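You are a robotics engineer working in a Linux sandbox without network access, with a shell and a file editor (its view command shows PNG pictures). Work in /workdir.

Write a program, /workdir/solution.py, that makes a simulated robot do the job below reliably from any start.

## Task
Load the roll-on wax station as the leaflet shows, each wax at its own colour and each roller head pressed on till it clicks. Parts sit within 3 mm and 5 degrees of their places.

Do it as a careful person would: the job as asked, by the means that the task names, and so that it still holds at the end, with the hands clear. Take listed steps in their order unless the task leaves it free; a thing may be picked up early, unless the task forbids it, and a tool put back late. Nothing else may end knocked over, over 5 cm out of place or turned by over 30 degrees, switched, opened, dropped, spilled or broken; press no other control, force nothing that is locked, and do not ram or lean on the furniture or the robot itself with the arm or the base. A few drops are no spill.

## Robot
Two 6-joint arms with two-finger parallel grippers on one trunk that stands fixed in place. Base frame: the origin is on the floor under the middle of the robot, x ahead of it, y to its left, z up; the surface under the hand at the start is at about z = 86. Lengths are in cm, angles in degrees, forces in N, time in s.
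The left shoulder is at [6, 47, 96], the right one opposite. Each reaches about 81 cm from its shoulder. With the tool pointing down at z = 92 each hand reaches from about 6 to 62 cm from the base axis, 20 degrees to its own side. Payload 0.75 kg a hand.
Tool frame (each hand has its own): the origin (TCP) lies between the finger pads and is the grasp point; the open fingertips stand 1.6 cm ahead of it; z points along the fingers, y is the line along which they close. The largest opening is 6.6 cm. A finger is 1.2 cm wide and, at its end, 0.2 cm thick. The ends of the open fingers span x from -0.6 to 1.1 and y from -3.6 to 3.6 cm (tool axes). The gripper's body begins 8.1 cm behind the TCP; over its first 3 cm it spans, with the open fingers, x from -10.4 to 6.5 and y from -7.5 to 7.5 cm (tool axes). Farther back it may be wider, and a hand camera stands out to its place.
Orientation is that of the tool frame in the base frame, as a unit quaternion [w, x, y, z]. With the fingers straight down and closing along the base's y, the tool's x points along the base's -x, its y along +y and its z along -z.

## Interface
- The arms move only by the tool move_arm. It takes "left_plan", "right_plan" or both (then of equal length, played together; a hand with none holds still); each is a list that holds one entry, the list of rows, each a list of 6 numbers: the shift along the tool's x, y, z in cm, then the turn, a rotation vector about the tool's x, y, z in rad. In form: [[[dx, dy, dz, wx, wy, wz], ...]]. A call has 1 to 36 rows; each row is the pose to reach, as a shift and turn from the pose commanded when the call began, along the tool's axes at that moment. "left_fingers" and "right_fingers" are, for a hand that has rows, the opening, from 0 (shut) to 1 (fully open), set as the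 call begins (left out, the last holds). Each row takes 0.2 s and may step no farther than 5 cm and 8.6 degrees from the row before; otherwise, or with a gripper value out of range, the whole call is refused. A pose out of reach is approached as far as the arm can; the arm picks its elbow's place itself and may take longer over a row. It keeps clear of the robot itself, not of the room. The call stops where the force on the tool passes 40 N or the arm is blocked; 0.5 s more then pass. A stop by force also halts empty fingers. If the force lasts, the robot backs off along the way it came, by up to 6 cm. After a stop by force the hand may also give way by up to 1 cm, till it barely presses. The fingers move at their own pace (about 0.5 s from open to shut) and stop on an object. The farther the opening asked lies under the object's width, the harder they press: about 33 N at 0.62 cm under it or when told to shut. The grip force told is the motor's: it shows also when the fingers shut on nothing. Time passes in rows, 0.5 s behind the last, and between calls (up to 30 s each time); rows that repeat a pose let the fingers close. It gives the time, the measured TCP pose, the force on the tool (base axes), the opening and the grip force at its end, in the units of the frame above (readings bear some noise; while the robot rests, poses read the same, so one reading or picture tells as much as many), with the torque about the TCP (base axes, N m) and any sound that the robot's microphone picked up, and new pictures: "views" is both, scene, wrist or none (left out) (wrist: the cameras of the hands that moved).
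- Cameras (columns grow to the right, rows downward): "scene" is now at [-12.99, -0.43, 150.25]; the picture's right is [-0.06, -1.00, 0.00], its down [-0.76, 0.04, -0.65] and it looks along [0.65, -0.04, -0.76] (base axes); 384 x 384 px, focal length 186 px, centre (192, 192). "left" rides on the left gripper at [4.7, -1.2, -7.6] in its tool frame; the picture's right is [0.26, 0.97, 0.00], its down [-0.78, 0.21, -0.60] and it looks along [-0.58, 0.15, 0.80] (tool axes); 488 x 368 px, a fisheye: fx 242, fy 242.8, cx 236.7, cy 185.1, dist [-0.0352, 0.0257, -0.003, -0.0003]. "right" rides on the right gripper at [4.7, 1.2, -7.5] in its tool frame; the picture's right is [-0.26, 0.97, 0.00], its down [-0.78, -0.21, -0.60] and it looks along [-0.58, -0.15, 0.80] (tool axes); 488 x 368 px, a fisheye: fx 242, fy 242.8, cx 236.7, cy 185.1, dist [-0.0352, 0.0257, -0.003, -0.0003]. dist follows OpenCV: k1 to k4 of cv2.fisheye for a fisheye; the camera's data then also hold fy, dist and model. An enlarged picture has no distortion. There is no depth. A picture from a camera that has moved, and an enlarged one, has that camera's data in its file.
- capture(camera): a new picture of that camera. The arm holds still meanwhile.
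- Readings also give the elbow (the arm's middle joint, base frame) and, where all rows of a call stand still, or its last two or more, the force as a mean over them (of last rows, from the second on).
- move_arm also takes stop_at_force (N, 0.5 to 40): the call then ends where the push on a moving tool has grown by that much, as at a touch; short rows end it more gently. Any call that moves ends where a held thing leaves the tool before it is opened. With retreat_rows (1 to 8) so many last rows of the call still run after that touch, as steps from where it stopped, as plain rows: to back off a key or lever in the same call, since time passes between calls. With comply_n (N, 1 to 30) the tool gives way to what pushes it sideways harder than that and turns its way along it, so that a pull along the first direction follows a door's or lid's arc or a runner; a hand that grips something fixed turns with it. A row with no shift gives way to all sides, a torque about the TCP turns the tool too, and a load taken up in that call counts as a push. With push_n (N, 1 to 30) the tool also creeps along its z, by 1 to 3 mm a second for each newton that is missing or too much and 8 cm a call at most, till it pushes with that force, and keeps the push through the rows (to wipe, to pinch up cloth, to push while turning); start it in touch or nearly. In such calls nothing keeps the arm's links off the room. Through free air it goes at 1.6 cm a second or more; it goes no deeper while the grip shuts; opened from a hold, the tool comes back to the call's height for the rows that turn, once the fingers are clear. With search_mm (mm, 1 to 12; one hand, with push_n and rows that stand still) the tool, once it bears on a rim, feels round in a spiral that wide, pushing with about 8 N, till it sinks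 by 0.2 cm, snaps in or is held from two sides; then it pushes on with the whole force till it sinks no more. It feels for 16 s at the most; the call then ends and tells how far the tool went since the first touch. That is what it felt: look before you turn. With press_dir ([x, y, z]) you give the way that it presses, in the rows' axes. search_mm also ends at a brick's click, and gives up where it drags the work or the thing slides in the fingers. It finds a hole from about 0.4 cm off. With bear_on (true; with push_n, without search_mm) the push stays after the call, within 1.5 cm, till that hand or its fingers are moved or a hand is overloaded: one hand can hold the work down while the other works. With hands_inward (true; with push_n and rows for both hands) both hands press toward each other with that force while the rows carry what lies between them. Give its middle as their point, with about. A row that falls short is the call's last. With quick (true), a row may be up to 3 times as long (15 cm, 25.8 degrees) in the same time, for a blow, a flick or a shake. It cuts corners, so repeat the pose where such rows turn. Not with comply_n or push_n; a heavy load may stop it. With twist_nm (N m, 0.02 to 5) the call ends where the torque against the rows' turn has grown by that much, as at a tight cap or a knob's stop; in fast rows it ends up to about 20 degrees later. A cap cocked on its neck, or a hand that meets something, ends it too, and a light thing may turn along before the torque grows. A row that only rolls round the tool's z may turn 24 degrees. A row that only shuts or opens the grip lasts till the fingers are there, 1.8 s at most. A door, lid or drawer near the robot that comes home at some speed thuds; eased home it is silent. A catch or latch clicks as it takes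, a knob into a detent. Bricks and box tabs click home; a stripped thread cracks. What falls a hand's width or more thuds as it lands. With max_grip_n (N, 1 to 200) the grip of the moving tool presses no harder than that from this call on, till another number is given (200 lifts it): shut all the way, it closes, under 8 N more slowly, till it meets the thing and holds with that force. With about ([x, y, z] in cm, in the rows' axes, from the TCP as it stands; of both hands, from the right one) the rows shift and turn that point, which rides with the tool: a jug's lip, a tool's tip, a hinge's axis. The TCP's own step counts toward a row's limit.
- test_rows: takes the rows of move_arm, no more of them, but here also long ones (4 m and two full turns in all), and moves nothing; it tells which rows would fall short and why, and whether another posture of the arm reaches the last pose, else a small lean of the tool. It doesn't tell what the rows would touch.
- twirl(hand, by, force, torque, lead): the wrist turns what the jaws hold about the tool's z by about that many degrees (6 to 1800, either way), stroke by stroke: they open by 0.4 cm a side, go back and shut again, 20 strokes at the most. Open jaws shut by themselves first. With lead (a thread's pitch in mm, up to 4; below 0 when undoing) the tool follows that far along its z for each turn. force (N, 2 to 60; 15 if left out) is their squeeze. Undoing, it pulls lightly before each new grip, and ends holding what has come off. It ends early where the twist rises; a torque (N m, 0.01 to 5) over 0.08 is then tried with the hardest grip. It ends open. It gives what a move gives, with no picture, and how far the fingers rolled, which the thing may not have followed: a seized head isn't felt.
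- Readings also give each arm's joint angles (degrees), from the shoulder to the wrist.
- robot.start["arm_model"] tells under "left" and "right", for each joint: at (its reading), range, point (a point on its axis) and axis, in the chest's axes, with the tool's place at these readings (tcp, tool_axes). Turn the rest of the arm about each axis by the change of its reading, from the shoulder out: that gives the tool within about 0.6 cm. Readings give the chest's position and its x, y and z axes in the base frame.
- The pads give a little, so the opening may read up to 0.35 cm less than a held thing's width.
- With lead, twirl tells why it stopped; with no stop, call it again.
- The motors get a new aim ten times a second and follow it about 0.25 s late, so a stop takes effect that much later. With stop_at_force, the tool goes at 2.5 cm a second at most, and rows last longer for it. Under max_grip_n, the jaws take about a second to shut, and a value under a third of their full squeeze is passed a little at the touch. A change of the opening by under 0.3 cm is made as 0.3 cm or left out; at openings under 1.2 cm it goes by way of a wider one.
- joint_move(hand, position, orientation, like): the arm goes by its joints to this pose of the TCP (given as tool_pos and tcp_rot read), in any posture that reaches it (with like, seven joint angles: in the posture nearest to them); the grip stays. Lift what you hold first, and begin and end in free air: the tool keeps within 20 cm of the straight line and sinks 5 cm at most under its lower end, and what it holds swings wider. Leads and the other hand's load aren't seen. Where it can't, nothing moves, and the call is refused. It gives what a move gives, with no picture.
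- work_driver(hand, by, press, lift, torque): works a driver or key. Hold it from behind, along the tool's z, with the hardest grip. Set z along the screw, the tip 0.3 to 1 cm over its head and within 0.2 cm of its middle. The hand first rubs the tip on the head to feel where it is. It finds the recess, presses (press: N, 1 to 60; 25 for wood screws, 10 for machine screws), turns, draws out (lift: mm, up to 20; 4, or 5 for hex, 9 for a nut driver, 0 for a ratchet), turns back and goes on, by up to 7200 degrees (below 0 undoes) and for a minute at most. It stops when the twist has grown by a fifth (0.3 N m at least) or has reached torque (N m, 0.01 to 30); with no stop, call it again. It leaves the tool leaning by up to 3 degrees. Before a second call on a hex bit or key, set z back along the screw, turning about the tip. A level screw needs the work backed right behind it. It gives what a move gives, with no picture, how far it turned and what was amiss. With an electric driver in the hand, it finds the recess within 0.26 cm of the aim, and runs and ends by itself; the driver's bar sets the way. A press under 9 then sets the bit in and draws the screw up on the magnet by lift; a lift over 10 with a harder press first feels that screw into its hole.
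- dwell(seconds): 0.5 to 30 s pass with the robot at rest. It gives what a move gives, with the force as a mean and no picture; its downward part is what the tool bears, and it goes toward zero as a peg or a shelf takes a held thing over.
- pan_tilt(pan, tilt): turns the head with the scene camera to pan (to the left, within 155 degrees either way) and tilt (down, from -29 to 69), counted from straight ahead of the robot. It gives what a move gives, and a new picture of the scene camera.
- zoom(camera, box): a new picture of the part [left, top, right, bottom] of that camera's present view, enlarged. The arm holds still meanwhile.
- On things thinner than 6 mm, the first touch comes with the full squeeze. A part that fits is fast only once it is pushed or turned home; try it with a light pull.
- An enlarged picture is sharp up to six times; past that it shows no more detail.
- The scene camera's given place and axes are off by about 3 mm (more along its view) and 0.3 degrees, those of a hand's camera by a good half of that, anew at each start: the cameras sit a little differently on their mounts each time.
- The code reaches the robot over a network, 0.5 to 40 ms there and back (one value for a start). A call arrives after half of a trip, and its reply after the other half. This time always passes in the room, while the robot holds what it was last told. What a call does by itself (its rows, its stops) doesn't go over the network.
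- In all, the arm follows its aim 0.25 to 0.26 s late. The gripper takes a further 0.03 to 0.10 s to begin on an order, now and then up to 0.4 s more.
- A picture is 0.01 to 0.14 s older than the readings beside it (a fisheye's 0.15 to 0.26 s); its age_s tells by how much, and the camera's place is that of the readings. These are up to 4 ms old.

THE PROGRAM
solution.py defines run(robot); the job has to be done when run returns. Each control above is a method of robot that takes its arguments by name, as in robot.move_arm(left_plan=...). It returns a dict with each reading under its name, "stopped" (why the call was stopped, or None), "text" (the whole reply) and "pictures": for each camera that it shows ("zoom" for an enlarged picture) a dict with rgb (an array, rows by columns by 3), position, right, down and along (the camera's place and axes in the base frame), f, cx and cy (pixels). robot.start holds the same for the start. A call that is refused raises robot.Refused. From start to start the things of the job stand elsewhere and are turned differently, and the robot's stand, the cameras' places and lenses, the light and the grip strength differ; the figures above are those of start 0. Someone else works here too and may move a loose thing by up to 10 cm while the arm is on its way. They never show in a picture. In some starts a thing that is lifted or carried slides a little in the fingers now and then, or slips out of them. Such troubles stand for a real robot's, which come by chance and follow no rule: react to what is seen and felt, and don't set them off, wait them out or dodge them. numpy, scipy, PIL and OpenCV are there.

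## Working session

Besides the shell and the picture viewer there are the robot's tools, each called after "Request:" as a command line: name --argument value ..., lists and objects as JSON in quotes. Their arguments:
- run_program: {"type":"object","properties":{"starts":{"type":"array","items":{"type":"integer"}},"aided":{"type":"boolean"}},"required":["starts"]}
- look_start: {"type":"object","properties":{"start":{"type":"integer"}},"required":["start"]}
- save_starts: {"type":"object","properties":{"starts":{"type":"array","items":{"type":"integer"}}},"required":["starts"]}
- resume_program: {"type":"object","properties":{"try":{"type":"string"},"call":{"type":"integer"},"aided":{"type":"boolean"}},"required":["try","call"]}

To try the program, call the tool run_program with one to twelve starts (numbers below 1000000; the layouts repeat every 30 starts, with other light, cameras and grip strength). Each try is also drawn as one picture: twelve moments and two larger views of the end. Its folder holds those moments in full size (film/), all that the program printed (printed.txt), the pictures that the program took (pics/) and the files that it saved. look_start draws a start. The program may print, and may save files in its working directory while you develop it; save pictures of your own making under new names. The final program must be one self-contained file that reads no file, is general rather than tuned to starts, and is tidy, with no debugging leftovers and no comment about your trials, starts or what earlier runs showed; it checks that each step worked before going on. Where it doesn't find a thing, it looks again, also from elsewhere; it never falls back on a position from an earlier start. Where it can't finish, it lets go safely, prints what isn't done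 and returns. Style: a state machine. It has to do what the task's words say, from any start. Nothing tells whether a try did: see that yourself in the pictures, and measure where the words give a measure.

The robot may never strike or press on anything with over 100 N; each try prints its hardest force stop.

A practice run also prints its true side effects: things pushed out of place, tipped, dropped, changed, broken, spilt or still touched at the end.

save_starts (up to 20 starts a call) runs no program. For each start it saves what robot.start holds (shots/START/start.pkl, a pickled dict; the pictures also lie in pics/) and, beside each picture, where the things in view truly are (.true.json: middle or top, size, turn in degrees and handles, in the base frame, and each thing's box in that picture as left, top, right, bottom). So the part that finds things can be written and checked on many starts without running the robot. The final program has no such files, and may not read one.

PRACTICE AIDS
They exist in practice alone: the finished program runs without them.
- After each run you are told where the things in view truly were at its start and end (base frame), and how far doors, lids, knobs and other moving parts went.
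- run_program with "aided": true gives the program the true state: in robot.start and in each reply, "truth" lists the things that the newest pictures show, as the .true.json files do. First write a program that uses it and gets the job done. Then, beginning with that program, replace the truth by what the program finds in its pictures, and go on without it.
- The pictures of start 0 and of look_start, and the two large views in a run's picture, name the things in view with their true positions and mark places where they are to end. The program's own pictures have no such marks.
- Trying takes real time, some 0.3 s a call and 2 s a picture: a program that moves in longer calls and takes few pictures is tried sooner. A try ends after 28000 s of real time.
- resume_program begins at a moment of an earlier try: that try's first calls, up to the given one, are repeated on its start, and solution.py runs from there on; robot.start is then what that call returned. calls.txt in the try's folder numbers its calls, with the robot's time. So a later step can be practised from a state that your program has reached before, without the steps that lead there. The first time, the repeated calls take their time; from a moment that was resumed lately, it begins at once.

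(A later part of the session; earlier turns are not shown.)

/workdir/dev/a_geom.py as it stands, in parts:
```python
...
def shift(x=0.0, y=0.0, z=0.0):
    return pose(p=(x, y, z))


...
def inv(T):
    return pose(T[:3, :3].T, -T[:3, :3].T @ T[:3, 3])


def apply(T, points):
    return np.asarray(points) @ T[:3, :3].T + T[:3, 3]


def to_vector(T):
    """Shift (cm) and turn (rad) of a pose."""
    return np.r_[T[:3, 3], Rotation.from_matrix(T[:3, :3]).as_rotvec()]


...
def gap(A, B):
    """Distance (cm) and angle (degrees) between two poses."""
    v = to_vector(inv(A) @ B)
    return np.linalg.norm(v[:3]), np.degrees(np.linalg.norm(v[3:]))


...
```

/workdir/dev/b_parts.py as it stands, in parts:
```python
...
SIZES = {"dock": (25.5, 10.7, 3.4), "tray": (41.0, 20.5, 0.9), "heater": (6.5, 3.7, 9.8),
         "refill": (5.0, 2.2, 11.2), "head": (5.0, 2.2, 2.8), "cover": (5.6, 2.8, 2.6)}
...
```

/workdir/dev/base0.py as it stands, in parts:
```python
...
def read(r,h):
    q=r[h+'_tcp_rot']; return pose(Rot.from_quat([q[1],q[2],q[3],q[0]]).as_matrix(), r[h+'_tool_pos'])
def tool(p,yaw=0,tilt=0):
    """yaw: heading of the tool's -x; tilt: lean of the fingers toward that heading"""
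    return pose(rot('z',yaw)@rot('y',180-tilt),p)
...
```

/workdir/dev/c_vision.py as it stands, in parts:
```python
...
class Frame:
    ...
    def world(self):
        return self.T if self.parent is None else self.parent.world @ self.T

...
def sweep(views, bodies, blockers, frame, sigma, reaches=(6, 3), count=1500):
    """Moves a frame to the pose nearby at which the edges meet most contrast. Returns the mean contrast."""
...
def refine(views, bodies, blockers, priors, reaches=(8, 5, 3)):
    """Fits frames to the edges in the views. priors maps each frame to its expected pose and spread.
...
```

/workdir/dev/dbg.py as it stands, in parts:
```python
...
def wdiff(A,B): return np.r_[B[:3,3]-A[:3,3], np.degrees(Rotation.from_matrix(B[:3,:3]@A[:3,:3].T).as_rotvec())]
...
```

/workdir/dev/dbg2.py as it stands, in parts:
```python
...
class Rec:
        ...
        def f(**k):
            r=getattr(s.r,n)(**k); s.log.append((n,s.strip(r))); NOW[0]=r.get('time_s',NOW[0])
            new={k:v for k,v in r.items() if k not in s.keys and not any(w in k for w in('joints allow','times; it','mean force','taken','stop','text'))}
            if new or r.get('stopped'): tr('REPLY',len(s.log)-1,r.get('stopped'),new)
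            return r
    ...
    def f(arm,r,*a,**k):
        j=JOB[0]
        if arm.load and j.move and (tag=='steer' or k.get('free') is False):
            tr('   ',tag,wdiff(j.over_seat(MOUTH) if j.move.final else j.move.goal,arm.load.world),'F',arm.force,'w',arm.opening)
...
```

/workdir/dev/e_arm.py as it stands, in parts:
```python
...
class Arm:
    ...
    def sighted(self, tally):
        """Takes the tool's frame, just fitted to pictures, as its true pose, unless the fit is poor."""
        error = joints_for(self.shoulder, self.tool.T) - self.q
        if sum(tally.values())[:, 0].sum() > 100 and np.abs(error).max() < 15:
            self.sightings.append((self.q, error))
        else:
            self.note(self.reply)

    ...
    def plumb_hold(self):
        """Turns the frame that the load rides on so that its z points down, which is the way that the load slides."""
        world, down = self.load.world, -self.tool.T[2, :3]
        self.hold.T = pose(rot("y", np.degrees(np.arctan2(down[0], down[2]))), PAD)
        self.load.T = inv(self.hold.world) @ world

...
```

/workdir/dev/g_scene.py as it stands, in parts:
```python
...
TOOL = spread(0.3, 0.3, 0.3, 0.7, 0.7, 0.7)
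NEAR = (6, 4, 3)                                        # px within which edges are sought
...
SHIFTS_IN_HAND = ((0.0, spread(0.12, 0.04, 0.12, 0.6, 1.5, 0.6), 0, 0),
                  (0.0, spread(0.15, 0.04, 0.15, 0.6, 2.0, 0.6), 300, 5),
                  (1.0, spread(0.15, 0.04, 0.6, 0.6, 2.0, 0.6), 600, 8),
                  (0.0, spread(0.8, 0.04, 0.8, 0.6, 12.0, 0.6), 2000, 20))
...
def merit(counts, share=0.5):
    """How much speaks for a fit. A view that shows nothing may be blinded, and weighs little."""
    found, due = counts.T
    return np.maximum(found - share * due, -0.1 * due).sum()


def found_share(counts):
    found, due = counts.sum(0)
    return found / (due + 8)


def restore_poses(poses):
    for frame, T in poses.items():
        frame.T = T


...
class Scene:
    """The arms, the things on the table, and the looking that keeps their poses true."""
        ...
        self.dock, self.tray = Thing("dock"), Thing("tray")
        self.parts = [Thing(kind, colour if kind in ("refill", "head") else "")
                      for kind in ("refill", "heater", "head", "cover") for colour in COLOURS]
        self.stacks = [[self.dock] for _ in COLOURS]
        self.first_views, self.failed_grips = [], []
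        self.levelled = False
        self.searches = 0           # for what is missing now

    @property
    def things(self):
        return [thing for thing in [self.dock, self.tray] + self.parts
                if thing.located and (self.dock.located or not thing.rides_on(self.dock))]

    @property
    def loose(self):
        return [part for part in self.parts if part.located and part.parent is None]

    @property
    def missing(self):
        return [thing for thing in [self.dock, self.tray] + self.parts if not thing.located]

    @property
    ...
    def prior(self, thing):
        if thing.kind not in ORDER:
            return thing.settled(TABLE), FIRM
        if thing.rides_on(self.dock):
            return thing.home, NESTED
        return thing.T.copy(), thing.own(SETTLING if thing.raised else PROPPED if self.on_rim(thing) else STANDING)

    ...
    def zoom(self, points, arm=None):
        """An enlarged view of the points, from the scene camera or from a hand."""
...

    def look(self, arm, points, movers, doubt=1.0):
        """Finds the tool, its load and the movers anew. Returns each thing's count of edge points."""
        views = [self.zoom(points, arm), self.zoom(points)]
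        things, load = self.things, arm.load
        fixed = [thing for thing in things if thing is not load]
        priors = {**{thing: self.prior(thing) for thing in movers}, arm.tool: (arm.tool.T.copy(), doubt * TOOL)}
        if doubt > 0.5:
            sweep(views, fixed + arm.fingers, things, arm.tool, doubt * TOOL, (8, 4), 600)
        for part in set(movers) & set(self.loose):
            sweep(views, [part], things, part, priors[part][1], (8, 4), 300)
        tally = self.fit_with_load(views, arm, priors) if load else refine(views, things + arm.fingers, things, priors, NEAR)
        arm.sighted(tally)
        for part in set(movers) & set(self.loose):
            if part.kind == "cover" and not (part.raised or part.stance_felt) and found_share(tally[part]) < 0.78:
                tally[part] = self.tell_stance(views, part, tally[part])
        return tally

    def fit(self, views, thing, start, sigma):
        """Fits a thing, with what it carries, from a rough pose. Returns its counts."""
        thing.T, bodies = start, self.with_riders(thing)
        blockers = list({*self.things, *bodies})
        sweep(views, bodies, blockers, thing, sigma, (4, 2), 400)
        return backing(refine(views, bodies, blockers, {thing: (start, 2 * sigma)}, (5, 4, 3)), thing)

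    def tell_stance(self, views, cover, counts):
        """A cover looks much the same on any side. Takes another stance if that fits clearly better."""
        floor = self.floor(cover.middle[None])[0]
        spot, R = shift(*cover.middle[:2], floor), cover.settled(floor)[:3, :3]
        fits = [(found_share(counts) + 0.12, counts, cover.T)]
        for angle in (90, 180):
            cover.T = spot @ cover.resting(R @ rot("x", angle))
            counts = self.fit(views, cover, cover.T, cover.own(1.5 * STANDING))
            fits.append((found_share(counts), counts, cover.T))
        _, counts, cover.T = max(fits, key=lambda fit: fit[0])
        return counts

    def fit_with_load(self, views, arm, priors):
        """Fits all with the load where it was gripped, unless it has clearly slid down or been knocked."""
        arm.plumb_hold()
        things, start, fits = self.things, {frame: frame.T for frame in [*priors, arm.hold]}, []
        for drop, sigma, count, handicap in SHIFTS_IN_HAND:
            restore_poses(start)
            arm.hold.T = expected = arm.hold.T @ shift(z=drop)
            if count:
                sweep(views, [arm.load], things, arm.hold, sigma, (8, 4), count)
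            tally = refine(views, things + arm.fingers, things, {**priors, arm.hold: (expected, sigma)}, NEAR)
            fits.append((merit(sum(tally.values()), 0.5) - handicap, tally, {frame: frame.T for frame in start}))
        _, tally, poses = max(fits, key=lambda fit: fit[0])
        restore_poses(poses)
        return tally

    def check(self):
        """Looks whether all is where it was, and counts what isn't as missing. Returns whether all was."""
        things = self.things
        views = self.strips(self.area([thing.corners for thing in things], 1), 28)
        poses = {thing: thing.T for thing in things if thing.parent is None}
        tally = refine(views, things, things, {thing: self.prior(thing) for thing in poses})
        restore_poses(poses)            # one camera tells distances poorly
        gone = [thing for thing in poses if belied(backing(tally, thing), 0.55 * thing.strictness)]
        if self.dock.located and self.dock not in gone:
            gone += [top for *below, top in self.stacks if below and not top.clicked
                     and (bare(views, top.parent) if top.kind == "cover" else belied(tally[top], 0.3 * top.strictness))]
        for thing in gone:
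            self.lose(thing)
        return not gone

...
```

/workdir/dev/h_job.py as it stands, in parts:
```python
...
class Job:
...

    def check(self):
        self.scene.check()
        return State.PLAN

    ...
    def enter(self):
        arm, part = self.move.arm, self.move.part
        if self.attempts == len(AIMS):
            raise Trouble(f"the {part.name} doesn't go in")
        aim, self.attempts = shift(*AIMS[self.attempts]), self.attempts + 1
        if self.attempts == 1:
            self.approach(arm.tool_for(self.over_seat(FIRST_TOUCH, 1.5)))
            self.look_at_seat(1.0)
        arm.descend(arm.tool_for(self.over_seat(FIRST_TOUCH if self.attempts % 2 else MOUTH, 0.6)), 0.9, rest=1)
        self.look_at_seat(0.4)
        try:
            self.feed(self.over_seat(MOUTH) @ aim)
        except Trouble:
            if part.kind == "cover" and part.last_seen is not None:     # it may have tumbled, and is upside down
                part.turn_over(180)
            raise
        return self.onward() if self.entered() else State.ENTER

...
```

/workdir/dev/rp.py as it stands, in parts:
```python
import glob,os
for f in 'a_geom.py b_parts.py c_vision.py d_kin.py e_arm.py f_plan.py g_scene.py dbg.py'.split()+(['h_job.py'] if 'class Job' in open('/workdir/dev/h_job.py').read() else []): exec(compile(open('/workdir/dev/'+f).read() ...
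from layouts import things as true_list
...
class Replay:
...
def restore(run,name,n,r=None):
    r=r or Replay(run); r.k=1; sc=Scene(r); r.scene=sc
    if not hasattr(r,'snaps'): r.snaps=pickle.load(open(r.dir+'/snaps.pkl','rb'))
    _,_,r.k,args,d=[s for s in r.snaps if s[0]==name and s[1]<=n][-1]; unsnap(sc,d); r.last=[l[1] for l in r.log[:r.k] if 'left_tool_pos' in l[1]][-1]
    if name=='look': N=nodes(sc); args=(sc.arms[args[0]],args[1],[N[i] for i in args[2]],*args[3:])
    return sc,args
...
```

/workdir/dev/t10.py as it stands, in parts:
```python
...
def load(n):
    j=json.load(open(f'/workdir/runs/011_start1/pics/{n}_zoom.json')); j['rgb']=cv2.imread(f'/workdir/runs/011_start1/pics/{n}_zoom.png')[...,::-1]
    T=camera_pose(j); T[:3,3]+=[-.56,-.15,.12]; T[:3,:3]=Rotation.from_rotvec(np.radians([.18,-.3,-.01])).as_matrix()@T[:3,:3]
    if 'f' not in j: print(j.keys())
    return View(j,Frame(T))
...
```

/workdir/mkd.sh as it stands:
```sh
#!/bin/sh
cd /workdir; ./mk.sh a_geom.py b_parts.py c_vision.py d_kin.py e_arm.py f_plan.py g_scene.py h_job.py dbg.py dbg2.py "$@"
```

```bash
cd /workdir; cat > dev/y10.py <<'E'
import sys; sys.path.insert(0,'/workdir'); sys.path.insert(0,'/workdir/dev')
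exec(open('/workdir/dev/rp.py').read())
import time
CASES=[('025_start155',118),('019_start75',29),('020_start100',36),('024_start93',27),('024_start133',70),('019_start60',130),('020_start100',85),('019_start79',91),('024_start125',121),('019_start69',141),('025_start155',177),('024_start134',115),('020_start97',53),('019_start49',56)]
for run,n in CASES:
    sc,args=restore(run,'look',n); arm,points,movers=args[:3]; part=movers[0]
    views=[sc.zoom(points,arm),sc.zoom(points)]; things=sc.things
    start={f:f.T.copy() for f in(arm.tool,part)}; print(run,n,part.name)
    def trial(tag,doubt,bodies,count,reaches,second=True):
        restore_poses(start); t0=time.time()
        priors={part:sc.prior(part),arm.tool:(arm.tool.T.copy(),doubt*TOOL)}
        sweep(views,bodies,things,arm.tool,doubt*TOOL,reaches,count)
        if second: sweep(views,[part],things,part,priors[part][1],(8,4),300)
        t=refine(views,things+arm.fingers,things,priors,NEAR)
        print('  ',tag,t[part].ravel(),sum(t.values()).ravel(),'tool',wdiff(start[arm.tool],arm.tool.T),'part',wdiff(start[part],part.T),f'{time.time()-t0:.1f}s')
    trial('base',1,things+arm.fingers,600,(8,4))
    trial('wide',2,things,3000,(10,5,3))
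    trial('part',2,[part],3000,(10,5,3))
E
OMP_NUM_THREADS=1 python3 dev/y10.py 2>&1 | cut -c1-170
```

```text
025_start155 118 cover
   base [99 137 31 65] [261 407 64 99] tool [-.28 .54 .39 -.78 .8 .68] part [-.17 .09 -.01 .16 .12 1.35] 0.2s
   wide [118 137 53 61] [296 403 83 91] tool [-.12 -.02 -.1 .28 .82 .11] part [-.03 .02 .05 -.02 .08 .53] 0.2s
   part [119 137 64 84] [244 413 100 120] tool [.29 .46 .52 .12 1.38 -.27] part [.05 .03 -.02 .36 -.08 -.1] 0.1s
019_start75 29 heater
   base [120 168 177 186] [386 749 1255 1446] tool [.66 -.06 -.47 1.61 -.53 -.6] part [.04 -.07 .01 -.33 -.28 -1] 0.4s
   wide [121 168 177 187] [389 749 1256 1447] tool [.66 -.06 -.47 1.63 -.51 -.58] part [.04 -.07 0 -.31 -.26 -.98] 0.7s
   part [121 168 177 187] [388 749 1256 1447] tool [.66 -.06 -.47 1.64 -.51 -.58] part [.04 -.07 0 -.31 -.26 -.98] 0.2s
020_start100 36 heater
   base [57 91 201 207] [484 918 1260 1390] tool [.23 .49 -.42 -.35 .91 .58] part [-.01 -.01 .04 -.17 -.2 -.27] 0.4s
   wide [57 91 201 207] [484 917 1260 1390] tool [.23 .49 -.43 -.34 .94 .58] part [-.01 -.01 .03 -.17 -.19 -.27] 0.7s
   part [57 91 202 207] [485 917 1261 1390] tool [.23 .49 -.43 -.34 .93 .58] part [-.01 -.01 .03 -.17 -.19 -.28] 0.2s
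024_start93 27 heater
   base [66 88 155 157] [358 586 1241 1319] tool [-.14 -.03 .07 .34 -.24 .65] part [.01 .04 .04 .28 -.22 .53] 0.3s
   wide [66 88 155 157] [358 585 1241 1319] tool [-.14 -.03 .08 .35 -.25 .65] part [.01 .04 .04 .28 -.23 .52] 0.6s
   part [66 88 155 157] [358 586 1242 1319] tool [-.14 -.03 .08 .35 -.25 .64] part [.01 .04 .04 .28 -.23 .51] 0.2s
024_start133 70 azulene head
   base [61 143 88 111] [199 382 201 249] tool [-.19 .57 .69 1.42 1.63 -.29] part [.32 -.21 .02 -.02 -.06 -1.71] 0.2s
   wide [62 143 91 115] [200 383 204 254] tool [-.16 .54 .71 1.67 1.83 -.32] part [.32 -.21 .02 .01 -.03 -1.69] 0.2s
   part [81 143 62 74] [211 383 175 209] tool [-.47 .17 .45 4.1 -2.05 -.04] part [.34 -.18 -0 -0 .23 -.45] 0.1s
019_start60 130 honey head
   base [97 165 82 87] [235 403 171 215] tool [-.46 .27 .48 1.51 .08 -.27] part [.29 -.52 .02 -.11 .22 -1.13] 0.2s
   wide [109 165 88 95] [245 404 199 246] tool [-.32 -.12 .43 4.34 .37 -.29] part [.31 -.51 .02 -.08 -.02 -1.04] 0.2s
   part [143 165 86 94] [259 397 181 228] tool [.02 -.05 -.06 .94 .45 1.21] part [.34 -.49 .02 .09 .22 1.18] 0.2s
020_start100 85 rose head
   base [94 145 121 136] [341 575 609 647] tool [.01 -.1 -.31 .33 -.22 .13] part [.04 .01 -.01 .05 -.06 -.01] 0.3s
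   wide [95 145 121 136] [343 575 609 647] tool [.01 -.1 -.31 .33 -.23 .14] part [.04 .01 -.02 .05 -.06 -.01] 0.3s
   part [92 145 121 136] [340 574 610 647] tool [-.01 -.09 -.3 .34 -.17 .05] part [.02 .01 -0 .04 -.06 -.09] 0.2s
019_start79 91 cover
   base [70 116 110 128] [584 984 857 1145] tool [.04 -.06 -.06 .04 .05 -.03] part [.22 .2 -.28 .79 .13 2.39] 0.4s
   wide [70 116 109 128] [584 984 857 1145] tool [.04 -.06 -.06 .04 .05 -.03] part [.22 .2 -.28 .81 .13 2.49] 0.6s
   part [121 136 119 130] [639 1004 864 1147] tool [.03 -.06 -.07 .04 .04 -.03] part [.31 .17 -.36 -1.38 -.31 -.1] 0.2s
024_start125 121 cover
   base [71 116 92 126] [437 836 879 1272] tool [.02 .02 -.03 -.25 .18 -.26] part [.12 .21 -.17 2.14 -1.48 .78] 0.4s
   wide [71 116 93 126] [440 836 880 1272] tool [.02 .02 -.03 -.25 .18 -.26] part [.12 .21 -.16 2.21 -1.55 .8] 0.6s
   part [69 116 96 126] [430 835 881 1272] tool [.03 .02 -.03 -.26 .2 -.26] part [.12 .2 -.17 2.11 -1.49 .77] 0.2s
019_start69 141 cover
   base [109 115 86 91] [231 322 226 237] tool [.04 -.24 -.33 .54 .95 -.29] part [.02 .02 .01 .07 .09 -.53] 0.2s
   wide [92 116 68 88] [212 323 193 233] tool [-.6 .15 .57 -.46 -.89 .77] part [-.04 .1 -.01 .01 .22 .45] 0.2s
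   part [103 116 71 88] [226 324 197 233] tool [-.7 .23 .7 -.41 -.72 .66] part [-.04 .09 -.01 .09 .22 .34] 0.1s
025_start155 177 cover
   base [88 116 113 130] [527 724 396 500] tool [.01 -.06 -.3 .42 -.79 .05] part [.05 .02 -.07 .17 -.26 .7] 0.2s
   wide [88 116 113 130] [527 724 396 500] tool [.01 -.06 -.3 .42 -.8 .05] part [.05 .02 -.07 .17 -.27 .73] 0.3s
   part [88 116 114 130] [526 724 397 500] tool [.01 -.06 -.3 .42 -.8 .05] part [.05 .02 -.07 .17 -.26 .69] 0.2s
024_start134 115 cover
   base [89 115 91 94] [270 447 135 138] tool [-.21 .17 .81 2.34 .1 .44] part [.03 -.02 -.01 -.01 -.01 .31] 0.2s
   wide [93 115 91 94] [288 448 135 138] tool [-.24 .19 .98 2.82 -.1 -.21] part [.03 -.01 -.01 .03 .05 .21] 0.2s
   part [115 115 81 85] [297 450 149 153] tool [-.1 -.06 .05 .1 -.6 -.08] part [-0 -.04 .04 .08 -.1 .08] 0.1s
020_start97 53 azulene refill
   base [96 154 190 192] [858 1272 744 825] tool [.03 -.15 -.12 -.13 -.29 -.01] part [.03 -0 -.02 .05 .02 .09] 0.3s
   wide [95 154 190 192] [856 1274 744 825] tool [.03 -.15 -.12 -.13 -.29 -.01] part [.03 -0 -.02 .05 .04 .08] 0.5s
   part [92 154 190 192] [852 1277 744 825] tool [.03 -.15 -.12 -.13 -.29 -.01] part [.04 -0 -.02 .06 -.04 .16] 0.2s
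019_start49 56 azulene refill
   base [124 201 144 194] [474 678 495 640] tool [.06 -.11 -.15 .39 .77 .52] part [-.05 -.06 .04 -.08 .13 -.12] 0.3s
   wide [123 201 144 194] [473 678 494 640] tool [.06 -.11 -.16 .39 .79 .52] part [-.05 -.06 .04 -.07 .11 -.12] 0.4s
   part [125 201 144 194] [475 678 495 640] tool [.06 -.12 -.16 .4 .78 .53] part [-.05 -.06 .04 -.07 .13 -.12] 0.2s
```

```bash
cd /workdir; cat > dev/y11.py <<'E'
import sys; sys.path.insert(0,'/workdir'); sys.path.insert(0,'/workdir/dev')
exec(open('/workdir/dev/rp.py').read())
half=int(sys.argv[1]); out=[]
runs=sorted(os.path.basename(d) for p in('020','024','025','019') for d in glob.glob(f'/workdir/runs/{p}_start*'))[half::2]
for run in runs:
    try: r=Replay(run); r.snaps=pickle.load(open(r.dir+'/snaps.pkl','rb'))
    except Exception as e: print(run,e); continue
    for name,n,_,args,d in r.snaps:
        if name!='look' or d['arms'][args[0]][4] is not None or not args[2]: continue
        try:
            sc,args=restore(run,'look',n,r); arm,points,movers=args[:3]; part=movers[0]; doubt=args[3] if len(args)>3 else 1.0
            views=[sc.zoom(points,arm),sc.zoom(points)]; things=sc.things
        except (Done,Exception) as e: continue
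        start={f:f.T.copy() for f in(arm.tool,part)}; res=[]
        for tag,guides,vs,wide,count in(('base',things+arm.fingers,views,1,600),('none',[],views,1,0),('part',[part],views[:1],1.5,1500)):
            restore_poses(start)
            priors={part:sc.prior(part),arm.tool:(arm.tool.T.copy(),doubt*TOOL)}
            if guides and (doubt>0.5 or tag=='part'): sweep(vs,guides,things,arm.tool,wide*doubt*TOOL,(8,4),count)
            if part in sc.loose: sweep(views,[part],things,part,priors[part][1],(8,4),300)
            t=refine(views,things+arm.fingers,things,priors,NEAR)
            pc=sum(((to_vector(inv(T)@f.T)/s)**2).sum() for f,(T,s) in priors.items())
            res.append((t[part],sum(t.values()),arm.tool.T.copy(),part.world.copy(),pc))
        out.append((run,n,part.kind,doubt,part.raised,start[arm.tool],res))
    pickle.dump(out,open(f'/workdir/dev/hyp{half}.pkl','wb'))
print('done',len(out))
E
(OMP_NUM_THREADS=1 nohup python3 dev/y11.py 0 > v/y11a.txt 2>&1 &) ; (OMP_NUM_THREADS=1 nohup python3 dev/y11.py 1 > v/y11b.txt 2>&1 &); sleep 560; cat v/y11?.txt; python3 -c "
import pickle
for h in(0,1):
    o=pickle.load(open(f'dev/hyp{h}.pkl','rb')); print(len(o),len({x[0] for x in o}))"
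```

```text
880 22
887 22
```

```bash
cd /workdir; sleep 70; cat v/y11?.txt; cat > dev/y12.py <<'E'
import sys; sys.path.insert(0,'/workdir'); sys.path.insert(0,'/workdir/dev')
exec(open('/workdir/dev/rp.py').read())
O=sum((pickle.load(open(f'/workdir/dev/hyp{h}.pkl','rb')) for h in(0,1)),[])
print(len(O))
def rel(r,kind):
    m=apply(r[3],[[0,0,SIZES[kind][2]*0.7]])[0]; return apply(inv(r[2]),[m])[0]
n=0
for run,k,kind,doubt,raised,T0,res in O:
    R=[rel(r,kind) for r in res]; d=[np.linalg.norm(x-R[0]) for x in R]
    if max(d)>0.25:
        n+=1; M=[merit(r[1]) for r in res]; best=int(np.argmax([m-0.5*r[4] for m,r in zip(M,res)]))
        print(run[:3],run[9:],k,kind[:4],doubt,'R' if raised else ' ','|',' | '.join(f'{r[0][0,0]:.0f}/{r[0][0,1]:.0f} m{m:.0f} p{r[4]:.0f} d{x:.2f}' for r,m,x in zip(res,M,d)),'->',best)
print(n)
E
OMP_NUM_THREADS=1 python3 dev/y12.py | cut -c1-150
```

```text
done 954
done 989
1943
019 49 104 cove 1.0   | 101/116 m144 p4 d0.00 | 101/116 m144 p5 d0.00 | 95/116 m101 p19 d1.06 -> 0
019 62 134 cove 1.0   | 114/116 m130 p6 d0.00 | 113/116 m128 p6 d0.00 | 101/116 m121 p11 d1.09 -> 0
019 73 59 refi 0.6 R | 57/67 m341 p2 d0.00 | 48/66 m373 p10 d0.32 | 50/67 m374 p10 d0.32 -> 2
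019 73 102 head 0.6 R | 116/163 m369 p6 d0.00 | 116/163 m373 p6 d0.00 | 115/163 m370 p17 d0.30 -> 1
019 75 29 heat 1.0   | 120/168 m544 p17 d0.00 | 64/160 m537 p19 d0.57 | 121/168 m544 p17 d0.00 -> 2
019 75 33 heat 0.6 R | 9/81 m199 p28 d0.00 | 5/76 m203 p30 d0.33 | 28/115 m203 p69 d2.48 -> 1
020 100 57 refi 1.0   | 101/141 m442 p5 d0.00 | 87/135 m425 p11 d0.43 | 101/141 m444 p5 d0.00 -> 2
020 100 121 cove 0.6   | 38/55 m169 p6 d0.00 | 56/59 m200 p15 d0.35 | 50/55 m200 p11 d0.33 -> 2
020 106 79 cove 1.0   | 99/116 m209 p2 d0.00 | 99/116 m211 p2 d0.00 | 90/116 m53 p24 d0.91 -> 1
020 106 83 cove 0.6 R | 78/116 m416 p10 d0.00 | 73/116 m413 p2 d0.47 | 76/116 m417 p2 d0.47 -> 2
020 106 99 cove 1.0   | 100/115 m164 p10 d0.00 | 90/115 m140 p12 d0.26 | 96/115 m144 p14 d1.20 -> 0
020 49 89 cove 1.0   | 95/116 m114 p8 d0.00 | 95/116 m114 p8 d0.00 | 78/116 m58 p15 d0.77 -> 0
020 91 98 cove 1.0   | 101/115 m306 p4 d0.00 | 114/115 m307 p13 d0.42 | 111/115 m321 p8 d0.17 -> 2
020 95 125 cove 0.6 R | 81/137 m310 p9 d0.00 | 112/137 m332 p1 d0.61 | 77/136 m292 p10 d0.38 -> 1
024 133 70 head 1.0   | 61/143 m84 p22 d0.00 | 105/142 m126 p5 d0.99 | 80/143 m90 p21 d0.27 -> 1
024 135 137 cove 1.0   | 98/115 m125 p16 d0.00 | 116/116 m147 p1 d0.38 | 116/116 m147 p1 d0.38 -> 1
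025 154 144 cove 0.6 R | 133/136 m245 p0 d0.00 | 133/136 m244 p0 d0.00 | 119/136 m140 p13 d0.36 -> 0
025 158 93 cove 1.0   | 89/115 m118 p13 d0.00 | 115/115 m153 p2 d0.60 | 115/115 m152 p2 d0.60 -> 1
019 60 130 head 1.0   | 97/165 m97 p16 d0.00 | 143/164 m140 p4 d0.86 | 144/164 m124 p8 d0.79 -> 1
019 60 131 head 0.6   | 89/164 m78 p2 d0.00 | 89/164 m80 p2 d0.00 | 143/164 m124 p22 d0.73 -> 2
019 74 117 cove 1.0   | 92/115 m160 p12 d0.00 | 115/115 m184 p1 d0.69 | 115/115 m185 p1 d0.69 -> 2
019 79 84 cove 1.0   | 102/116 m166 p2 d0.00 | 103/116 m172 p3 d0.05 | 64/116 m31 p9 d0.53 -> 1
019 79 95 cove 1.0   | 101/116 m176 p4 d0.00 | 100/116 m174 p4 d0.02 | 56/115 m74 p16 d0.74 -> 0
020 102 114 cove 1.0   | 110/136 m186 p10 d0.00 | 136/136 m218 p1 d0.28 | 115/115 m208 p2 d0.28 -> 1
020 98 91 cove 1.0   | 92/115 m100 p9 d0.00 | 115/115 m145 p2 d0.50 | 115/115 m144 p2 d0.50 -> 1
020 98 98 cove 1.0   | 110/113 m164 p3 d0.00 | 85/113 m150 p7 d0.14 | 86/114 m93 p24 d1.24 -> 0
020 98 104 cove 1.0   | 89/115 m101 p5 d0.00 | 94/116 m98 p3 d0.27 | 94/116 m97 p3 d0.26 -> 0
024 129 127 cove 1.0   | 118/136 m184 p7 d0.00 | 120/136 m186 p6 d0.00 | 115/115 m193 p1 d0.40 -> 2
024 129 133 cove 1.0   | 124/136 m134 p28 d0.00 | 136/136 m151 p1 d0.50 | 136/136 m152 p1 d0.50 -> 2
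024 129 137 cove 0.6 R | 63/115 m462 p10 d0.00 | 57/115 m444 p3 d0.34 | 65/115 m470 p9 d0.01 -> 2
024 129 146 cove 1.0   | 122/136 m136 p20 d0.00 | 136/136 m155 p2 d0.50 | 136/136 m155 p2 d0.50 -> 2
024 134 112 cove 0.6   | 115/115 m111 p10 d0.00 | 113/136 m107 p12 d0.92 | 115/115 m114 p10 d0.00 -> 2
024 134 115 cove 1.0   | 89/115 m112 p20 d0.00 | 115/115 m144 p4 d0.94 | 115/115 m144 p4 d0.94 -> 1
024 134 128 cove 1.0   | 123/136 m132 p12 d0.00 | 114/115 m138 p5 d1.09 | 114/115 m138 p5 d1.09 -> 1
024 134 135 cove 0.6 R | 102/116 m226 p1 d0.00 | 76/116 m199 p4 d0.37 | 60/116 m180 p4 d0.07 -> 0
024 136 78 cove 1.0   | 107/116 m200 p1 d0.00 | 108/116 m200 p1 d0.00 | 64/116 m67 p20 d0.84 -> 1
024 95 125 cove 0.6 R | 79/116 m388 p11 d0.00 | 81/137 m386 p10 d0.32 | 100/136 m156 p29 d0.21 -> 0
025 139 89 cove 1.0   | 99/116 m182 p5 d0.00 | 99/116 m199 p2 d0.01 | 62/116 m112 p17 d0.77 -> 1
025 139 106 cove 0.6 R | 103/115 m254 p2 d0.00 | 103/115 m252 p2 d0.00 | 80/115 m230 p5 d0.42 -> 0
025 155 118 cove 1.0   | 99/137 m72 p11 d0.00 | 98/116 m115 p8 d0.81 | 107/137 m86 p15 d0.55 -> 1
025 155 124 cove 0.6   | 71/129 m56 p2 d0.00 | 70/129 m56 p5 d0.18 | 90/128 m74 p10 d0.47 -> 2
025 155 141 cove 0.6   | 64/115 m46 p20 d0.00 | 52/115 m6 p6 d0.92 | 116/116 m84 p53 d0.59 -> 2
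025 155 144 cove 1.0   | 77/147 m68 p33 d0.00 | 97/147 m81 p32 d0.81 | 85/147 m50 p47 d0.23 -> 1
025 155 147 cove 1.0   | 110/113 m95 p26 d0.00 | 74/115 m83 p11 d0.53 | 108/113 m90 p28 d0.02 -> 0
025 155 154 cove 0.6   | 55/115 m14 p62 d0.00 | 55/115 m14 p8 d1.01 | 107/115 m68 p41 d2.42 -> 2
025 159 14 heat 1.0   | 182/184 m700 p8 d0.00 | 85/185 m268 p15 d0.87 | 182/184 m700 p8 d0.00 -> 0
025 159 139 cove 1.0   | 129/136 m123 p16 d0.00 | 115/115 m138 p4 d0.45 | 115/115 m138 p4 d0.45 -> 2
025 159 146 cove 1.0   | 114/115 m188 p4 d0.00 | 114/115 m189 p4 d0.00 | 105/116 m156 p21 d1.15 -> 1
025 159 152 cove 1.0   | 103/116 m130 p49 d0.00 | 114/115 m142 p4 d0.45 | 114/115 m142 p4 d0.45 -> 1
49
```

```bash
cd /workdir; cp dev/?_*.py dev/old/v24/; python3 - <<'E'
p='dev/g_scene.py'; s=open(p).read()
i=s.index('    def look(self, arm, points'); j=s.index('    def fit(self, views, thing, start')
s=s[:i]+'''    def look(self, arm, points, movers, doubt=1.0):
        """Finds the tool, its load and the movers anew. Returns each thing's count of edge points."""
        views, things = [self.zoom(points, arm), self.zoom(points)], self.things
        loose = [part for part in movers if part in self.loose]
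        priors = {**{thing: self.prior(thing) for thing in movers}, arm.tool: (arm.tool.T.copy(), doubt * TOOL)}
        if arm.load:
            arm.plumb_hold()
        start, fits = poses_of([*priors, arm.hold]), []
        landmarks = [thing for thing in things if thing is not arm.load] + arm.fingers
        for guides in ([], landmarks) if doubt > 0.5 else ([],):        # the tool as it is read, and sought afresh
            restore_poses(start)
            sweep(views, guides, things, arm.tool, doubt * TOOL, (8, 4), 600)
            for part in loose:
                sweep(views, [part], things, part, priors[part][1], (8, 4), 300)
            fits += self.fits_in_hand(views, arm, priors)
        _, tally, poses = max(fits, key=lambda fit: fit[0])
        restore_poses(poses)
        arm.sighted(tally)
        for part in loose:
            if part.may_have_tumbled and not (part.raised or part.stance_felt) and found_share(tally[part]) < 0.78:
                tally[part] = self.tell_stance(views, part, tally[part])
        return tally

    def fits_in_hand(self, views, arm, priors):
        """A fit of all for each way that a load may have moved in the fingers: its worth, its counts and its poses."""
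        things, start = self.things, poses_of([*priors, arm.hold])
        for drop, sigma, count, handicap in SHIFTS_IN_HAND if arm.load else SHIFTS_IN_HAND[:1]:
            restore_poses(start)
            arm.hold.T = expected = arm.hold.T @ shift(z=drop)
            if count:
                sweep(views, [arm.load], things, arm.hold, sigma, (8, 4), count)
            tally = refine(views, things + arm.fingers, things, {**priors, arm.hold: (expected, sigma)}, NEAR)
            yield merit(sum(tally.values())) - handicap - surprise(priors), tally, poses_of(start)

'''+s[j:]
i=s.index('    def fit_with_load('); j=s.index('    def check(self)')
s=s[:i]+s[j:]
a='''def restore_poses(poses):
'''
b='''def surprise(priors):
    """How much it speaks against a fit that its frames lie so far from where they were expected."""
    return sum(((to_vector(inv(T) @ frame.T) / sigma) ** 2).sum() for frame, (T, sigma) in priors.items()) / 2


def poses_of(frames):
    return {frame: frame.T for frame in frames}


def restore_poses(poses):
'''
assert s.count(a)==1; s=s.replace(a,b)
a='poses = {thing: thing.T for thing in things if thing.parent is None}'
assert s.count(a)==1; s=s.replace(a,'poses = poses_of(thing for thing in things if thing.parent is None)')
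open(p,'w').write(s)
p='dev/f_plan.py'; s=open(p).read()
a='''    @property
    def strictness(self):
'''
b='''    @property
    def may_have_tumbled(self):
        """Whether it is a cover that has been missing; a cover looks much the same on any side."""
        return self.kind == "cover" and self.last_seen is not None

'''+a
assert s.count(a)==1; open(p,'w').write(s.replace(a,b))
p='dev/h_job.py'; s=open(p).read()
a='''            if part.kind == "cover" and part.last_seen is not None:     # it may have tumbled, and is upside down
'''
b='''            if part.may_have_tumbled:       # then it is upside down
'''
assert s.count(a)==1; open(p,'w').write(s.replace(a,b))
p='dev/g_scene.py'; s=open(p).read()
a='"""A cover looks much the same on any side. Takes another stance if that fits clearly better."""'
assert s.count(a)==1; open(p,'w').write(s.replace(a,'"""Takes another stance for a cover if that fits clearly better."""'))
E
cat > dev/y13.py <<'E'
import sys; sys.path.insert(0,'/workdir'); sys.path.insert(0,'/workdir/dev')
exec(open('/workdir/dev/rp.py').read())
import textwrap,time
src=open('/workdir/dev/old/v24/g_scene.py').read()
for a,b in(('    def look(self, arm, points','    def fit(self, views'),('    def fit_with_load(','    def check(self)')):
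    exec(textwrap.dedent(src[src.index(a):src.index(b)]))
Scene.fit_with_load=fit_with_load; old=look; new=Scene.look
half=int(sys.argv[1]); out=[]
runs=sorted(os.path.basename(d) for p in('024','025') for d in glob.glob(f'/workdir/runs/{p}_start*'))[half::2]
for run in runs:
    r=Replay(run); r.snaps=pickle.load(open(r.dir+'/snaps.pkl','rb'))
    for name,n,_,args,d in r.snaps:
        if name!='look' or d['arms'][args[0]][4] is None: continue
        res=[]
        for f in(old,new):
            sc,a=restore(run,'look',n,r); arm=a[0]; t0=time.time(); T0=arm.load.world.copy()
            t=f(sc,*a); ref=a[2][-1].world if a[2] else np.eye(4)
            res.append((t[arm.load],sum(t.values()),inv(ref)@arm.load.world,wdiff(T0,arm.load.world),time.time()-t0))
        out.append((run,n,arm.load.kind,a[3],bool(a[2]),res))
    pickle.dump(out,open(f'/workdir/dev/hyq{half}.pkl','wb'))
print('done',len(out))
E
(OMP_NUM_THREADS=1 nohup python3 dev/y13.py 0 > v/y11a.txt 2>&1 &) ; (OMP_NUM_THREADS=1 nohup python3 dev/y13.py 1 > v/y11b.txt 2>&1 &); sleep 570; cat v/y11?.txt; python3 -c "
import pickle
for h in(0,1):
    o=pickle.load(open(f'dev/hyq{h}.pkl','rb')); print(len(o),len({x[0] for x in o}))"
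```

```text
261 8
262 8
```

```bash
cd /workdir; for i in $(seq 55); do pgrep -f y13.py >/dev/null || break; sleep 10; done; cat v/y11?.txt; cat > dev/y14.py <<'E'
import sys; sys.path.insert(0,'/workdir'); sys.path.insert(0,'/workdir/dev')
exec(open('/workdir/dev/rp.py').read())
O=sum((pickle.load(open(f'/workdir/dev/hyq{h}.pkl','rb')) for h in(0,1)),[])
print(len(O),'time',np.mean([[r[4] for r in o[5]] for o in O],0))
D=np.array([gap(o[5][0][2],o[5][1][2]) for o in O]); print(np.percentile(D,[50,90,95,99,100],axis=0).T)
for o,d in zip(O,D):
    if d[0]>0.15 or d[1]>3:
        print(o[0][:3],o[0][9:],o[1],o[2][:4],o[3],'seat' if o[4] else 'set ',f'd {d[0]:.2f} {d[1]:.1f} |',' | '.join(f'{r[0][0,0]:.0f}/{r[0][0,1]:.0f}+{r[0][1,0]:.0f}/{r[0][1,1]:.0f} m{merit(r[1]):.0f} {r[3][:3]}' for r in o[5]))
E
OMP_NUM_THREADS=1 python3 dev/y14.py | cut -c1-170
```

```text
done 391
done 408
799 time [.78 1.14]
[[0 .01 .35 .52 1.4]
 [0 .07 .65 1.18 2.45]]
024 126 117 cove 1.0 set  d 0.39 0.8 | 82/82+65/65 m129 [-.16 -.03 .25] | 81/82+64/65 m129 [.08 .01 -.06]
024 126 143 cove 1.0 set  d 0.41 0.9 | 80/81+67/67 m134 [-.16 .09 .22] | 81/81+68/68 m136 [.09 .14 -.11]
024 135 71 head 1.0 set  d 1.40 0.5 | 103/112+0/0 m72 [.76 .04 -.35] | 103/112+0/0 m73 [-.4 -.3 .35]
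024 135 107 cove 1.0 set  d 0.44 0.6 | 62/82+61/61 m88 [-.22 .06 .24] | 62/82+69/69 m94 [.02 .07 -.12]
024 135 120 cove 1.0 set  d 0.41 0.8 | 63/82+60/60 m77 [-.12 .1 .18] | 63/82+61/61 m81 [.12 .11 -.15]
024 135 133 cove 1.0 set  d 0.42 0.7 | 61/81+61/61 m88 [-.11 -.01 .18] | 61/81+69/69 m100 [.13 0 -.17]
024 137 112 head 1.0 set  d 0.93 1.5 | 108/134+0/0 m92 [-.44 .68 -.61] | 108/134+0/0 m92 [-.01 .04 -.1]
024 137 132 cove 1.0 set  d 0.53 0.5 | 72/83+58/58 m164 [-.23 -.01 .47] | 72/83+65/65 m168 [.06 -.01 .03]
024 137 145 cove 1.0 set  d 0.49 0.4 | 72/81+62/62 m167 [-.15 0 .36] | 71/81+64/64 m172 [.13 0 -.05]
024 93 83 head 1.0 set  d 0.42 0.7 | 81/105+57/64 m168 [-.36 -.13 .37] | 81/105+58/66 m174 [-.1 -.14 .04]
024 93 102 cove 1.0 set  d 0.37 0.8 | 79/79+70/70 m134 [-.25 -.03 .27] | 79/79+70/70 m133 [-.02 0 -.02]
024 93 116 cove 1.0 set  d 0.36 0.9 | 78/80+70/70 m123 [-.21 .06 .2] | 78/80+69/69 m128 [.01 .09 -.08]
025 138 82 head 1.0 set  d 0.20 0.3 | 98/114+0/0 m50 [-.12 .26 .18] | 98/114+0/0 m50 [-.04 .1 .08]
025 138 147 cove 1.0 set  d 0.35 0.8 | 62/82+69/69 m107 [-.22 .05 .31] | 62/82+70/70 m107 [-0 .08 .04]
025 150 101 head 1.0 set  d 0.64 0.6 | 104/148+0/0 m130 [-.25 -.18 -.53] | 104/148+0/0 m143 [-.17 -.18 .1]
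025 150 114 head 1.0 set  d 0.52 1.2 | 139/161+0/0 m192 [-.06 -.12 -.09] | 139/161+0/0 m200 [.02 -.17 .42]
025 152 143 cove 1.0 set  d 0.53 0.4 | 73/82+70/71 m113 [-.35 -.01 .51] | 73/82+70/71 m113 [-.03 -.01 .09]
025 154 110 cove 1.0 set  d 0.39 1.1 | 71/81+57/57 m46 [-.28 .13 .41] | 71/81+66/66 m53 [-.07 .15 .09]
025 156 79 head 1.0 set  d 0.36 0.6 | 93/105+0/0 m54 [.03 -.1 -.37] | 93/105+0/0 m56 [.17 -.17 -.04]
024 125 90 head 1.0 set  d 0.38 1.0 | 78/111+60/71 m137 [-.17 .09 .25] | 80/111+60/72 m162 [.04 .11 -.06]
024 125 140 cove 1.0 set  d 0.29 1.3 | 80/82+61/61 m126 [-.18 .1 .43] | 80/82+68/69 m142 [0 .12 .2]
024 129 129 cove 1.0 set  d 0.38 1.0 | 69/81+64/64 m114 [-.09 -.29 .37] | 69/81+64/64 m122 [.13 -.28 .06]
024 129 142 cove 1.0 set  d 0.38 0.9 | 67/81+61/61 m118 [-.08 -.01 .24] | 66/81+69/69 m118 [.15 -0 -.07]
024 134 98 cove 1.0 set  d 0.34 0.7 | 79/81+64/64 m102 [-.1 .19 .29] | 79/81+71/71 m106 [.1 .21 .01]
024 134 124 cove 1.0 set  d 0.43 0.9 | 79/82+70/70 m116 [-.11 .1 .14] | 78/82+71/71 m118 [.12 .11 -.22]
024 134 130 cove 1.0 seat d 0.36 1.3 | 59/92+60/74 m276 [.26 -.03 .67] | 81/86+65/73 m316 [.07 -.19 .91]
024 136 87 cove 1.0 set  d 0.38 0.8 | 82/82+60/60 m83 [-.24 -.13 .19] | 82/82+68/68 m88 [-.03 -.11 -.11]
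024 136 100 cove 1.0 set  d 0.21 1.1 | 85/85+64/69 m110 [.01 -.26 .1] | 86/86+65/70 m118 [.13 -.24 -.07]
024 33 77 head 1.0 set  d 0.26 0.4 | 89/106+112/117 m159 [-.39 0 .31] | 89/106+112/117 m162 [-.23 -.03 .12]
024 33 96 cove 1.0 set  d 0.38 0.9 | 76/81+63/65 m100 [-.33 -.02 .28] | 76/81+61/64 m98 [-.1 .01 -.02]
024 33 122 cove 1.0 set  d 0.37 0.8 | 77/81+68/68 m114 [-.15 .09 .26] | 77/81+68/68 m116 [.08 .12 -.03]
024 95 91 head 1.0 set  d 0.39 1.0 | 82/110+58/70 m123 [-.25 .05 .34] | 85/110+59/71 m148 [-.03 .07 .02]
024 95 110 head 1.0 set  d 0.31 0.2 | 88/110+0/0 m34 [-.1 .39 .02] | 88/110+0/0 m34 [-.11 .1 -.1]
024 95 134 cove 1.0 set  d 0.40 1.1 | 78/80+68/69 m132 [-.17 .07 .28] | 78/80+69/70 m146 [.05 .08 -.05]
024 95 147 cove 1.0 set  d 0.40 1.1 | 83/83+67/68 m129 [-.17 .04 -.06] | 83/83+67/68 m148 [.06 .06 -.39]
025 153 83 head 1.0 set  d 0.25 0.4 | 92/109+113/118 m256 [-.26 -.06 .37] | 92/108+113/118 m257 [-.11 -.1 .18]
025 153 89 head 1.0 set  d 0.34 0.2 | 140/166+0/0 m62 [-.27 -.04 .03] | 140/166+0/0 m62 [.06 -.02 -.04]
025 153 102 cove 1.0 set  d 0.38 0.9 | 80/83+68/68 m131 [-.34 .01 .36] | 79/82+68/68 m130 [-.1 .05 .06]
025 153 121 cove 1.0 set  d 0.39 1.0 | 75/83+68/68 m124 [-.2 .02 .28] | 75/83+70/70 m130 [.03 .06 -.03]
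025 153 134 cove 1.0 set  d 0.40 1.0 | 79/83+71/71 m138 [-.18 .12 .23] | 79/83+70/70 m142 [.06 .16 -.09]
025 155 140 cove 1.0 set  d 1.15 2.3 | 84/85+9/17 m60 [-.31 .4 .88] | 84/85+15/15 m58 [-.05 .01 -.16]
025 155 153 cove 1.0 set  d 1.24 2.2 | 85/85+9/16 m62 [-.18 .18 .76] | 85/85+14/14 m60 [.09 -.21 -.38]
025 157 116 head 1.0 set  d 0.49 0.5 | 84/113+73/78 m312 [-.22 -.04 .23] | 83/113+72/78 m312 [.08 -.04 -.15]
025 157 129 head 1.0 set  d 0.52 0.6 | 102/130+73/86 m266 [-.18 .02 .25] | 104/130+74/87 m274 [.14 .03 -.17]
025 157 142 cove 1.0 set  d 0.39 2.4 | 56/80+79/79 m254 [-.11 -.13 .13] | 63/81+79/79 m264 [.14 -.05 -.16]
025 159 69 refi 1.0 set  d 0.18 0.9 | 133/170+153/159 m406 [-.12 -.1 .16] | 133/170+156/159 m418 [-.09 -.1 -.02]
025 159 122 cove 1.0 set  d 0.49 0.9 | 73/85+43/43 m88 [-.13 -.13 .03] | 73/85+44/45 m88 [.13 -.12 -.39]
025 159 135 cove 1.0 set  d 0.41 1.0 | 69/82+62/62 m122 [-.1 -.17 -.09] | 69/82+70/70 m147 [.14 -.15 -.42]
025 159 148 cove 1.0 set  d 0.40 0.9 | 71/81+59/59 m122 [-.07 -.09 .19] | 70/81+67/67 m142 [.16 -.06 -.14]
```

```bash
cd /workdir; ./mkd.sh
```

```text
(no output)
```

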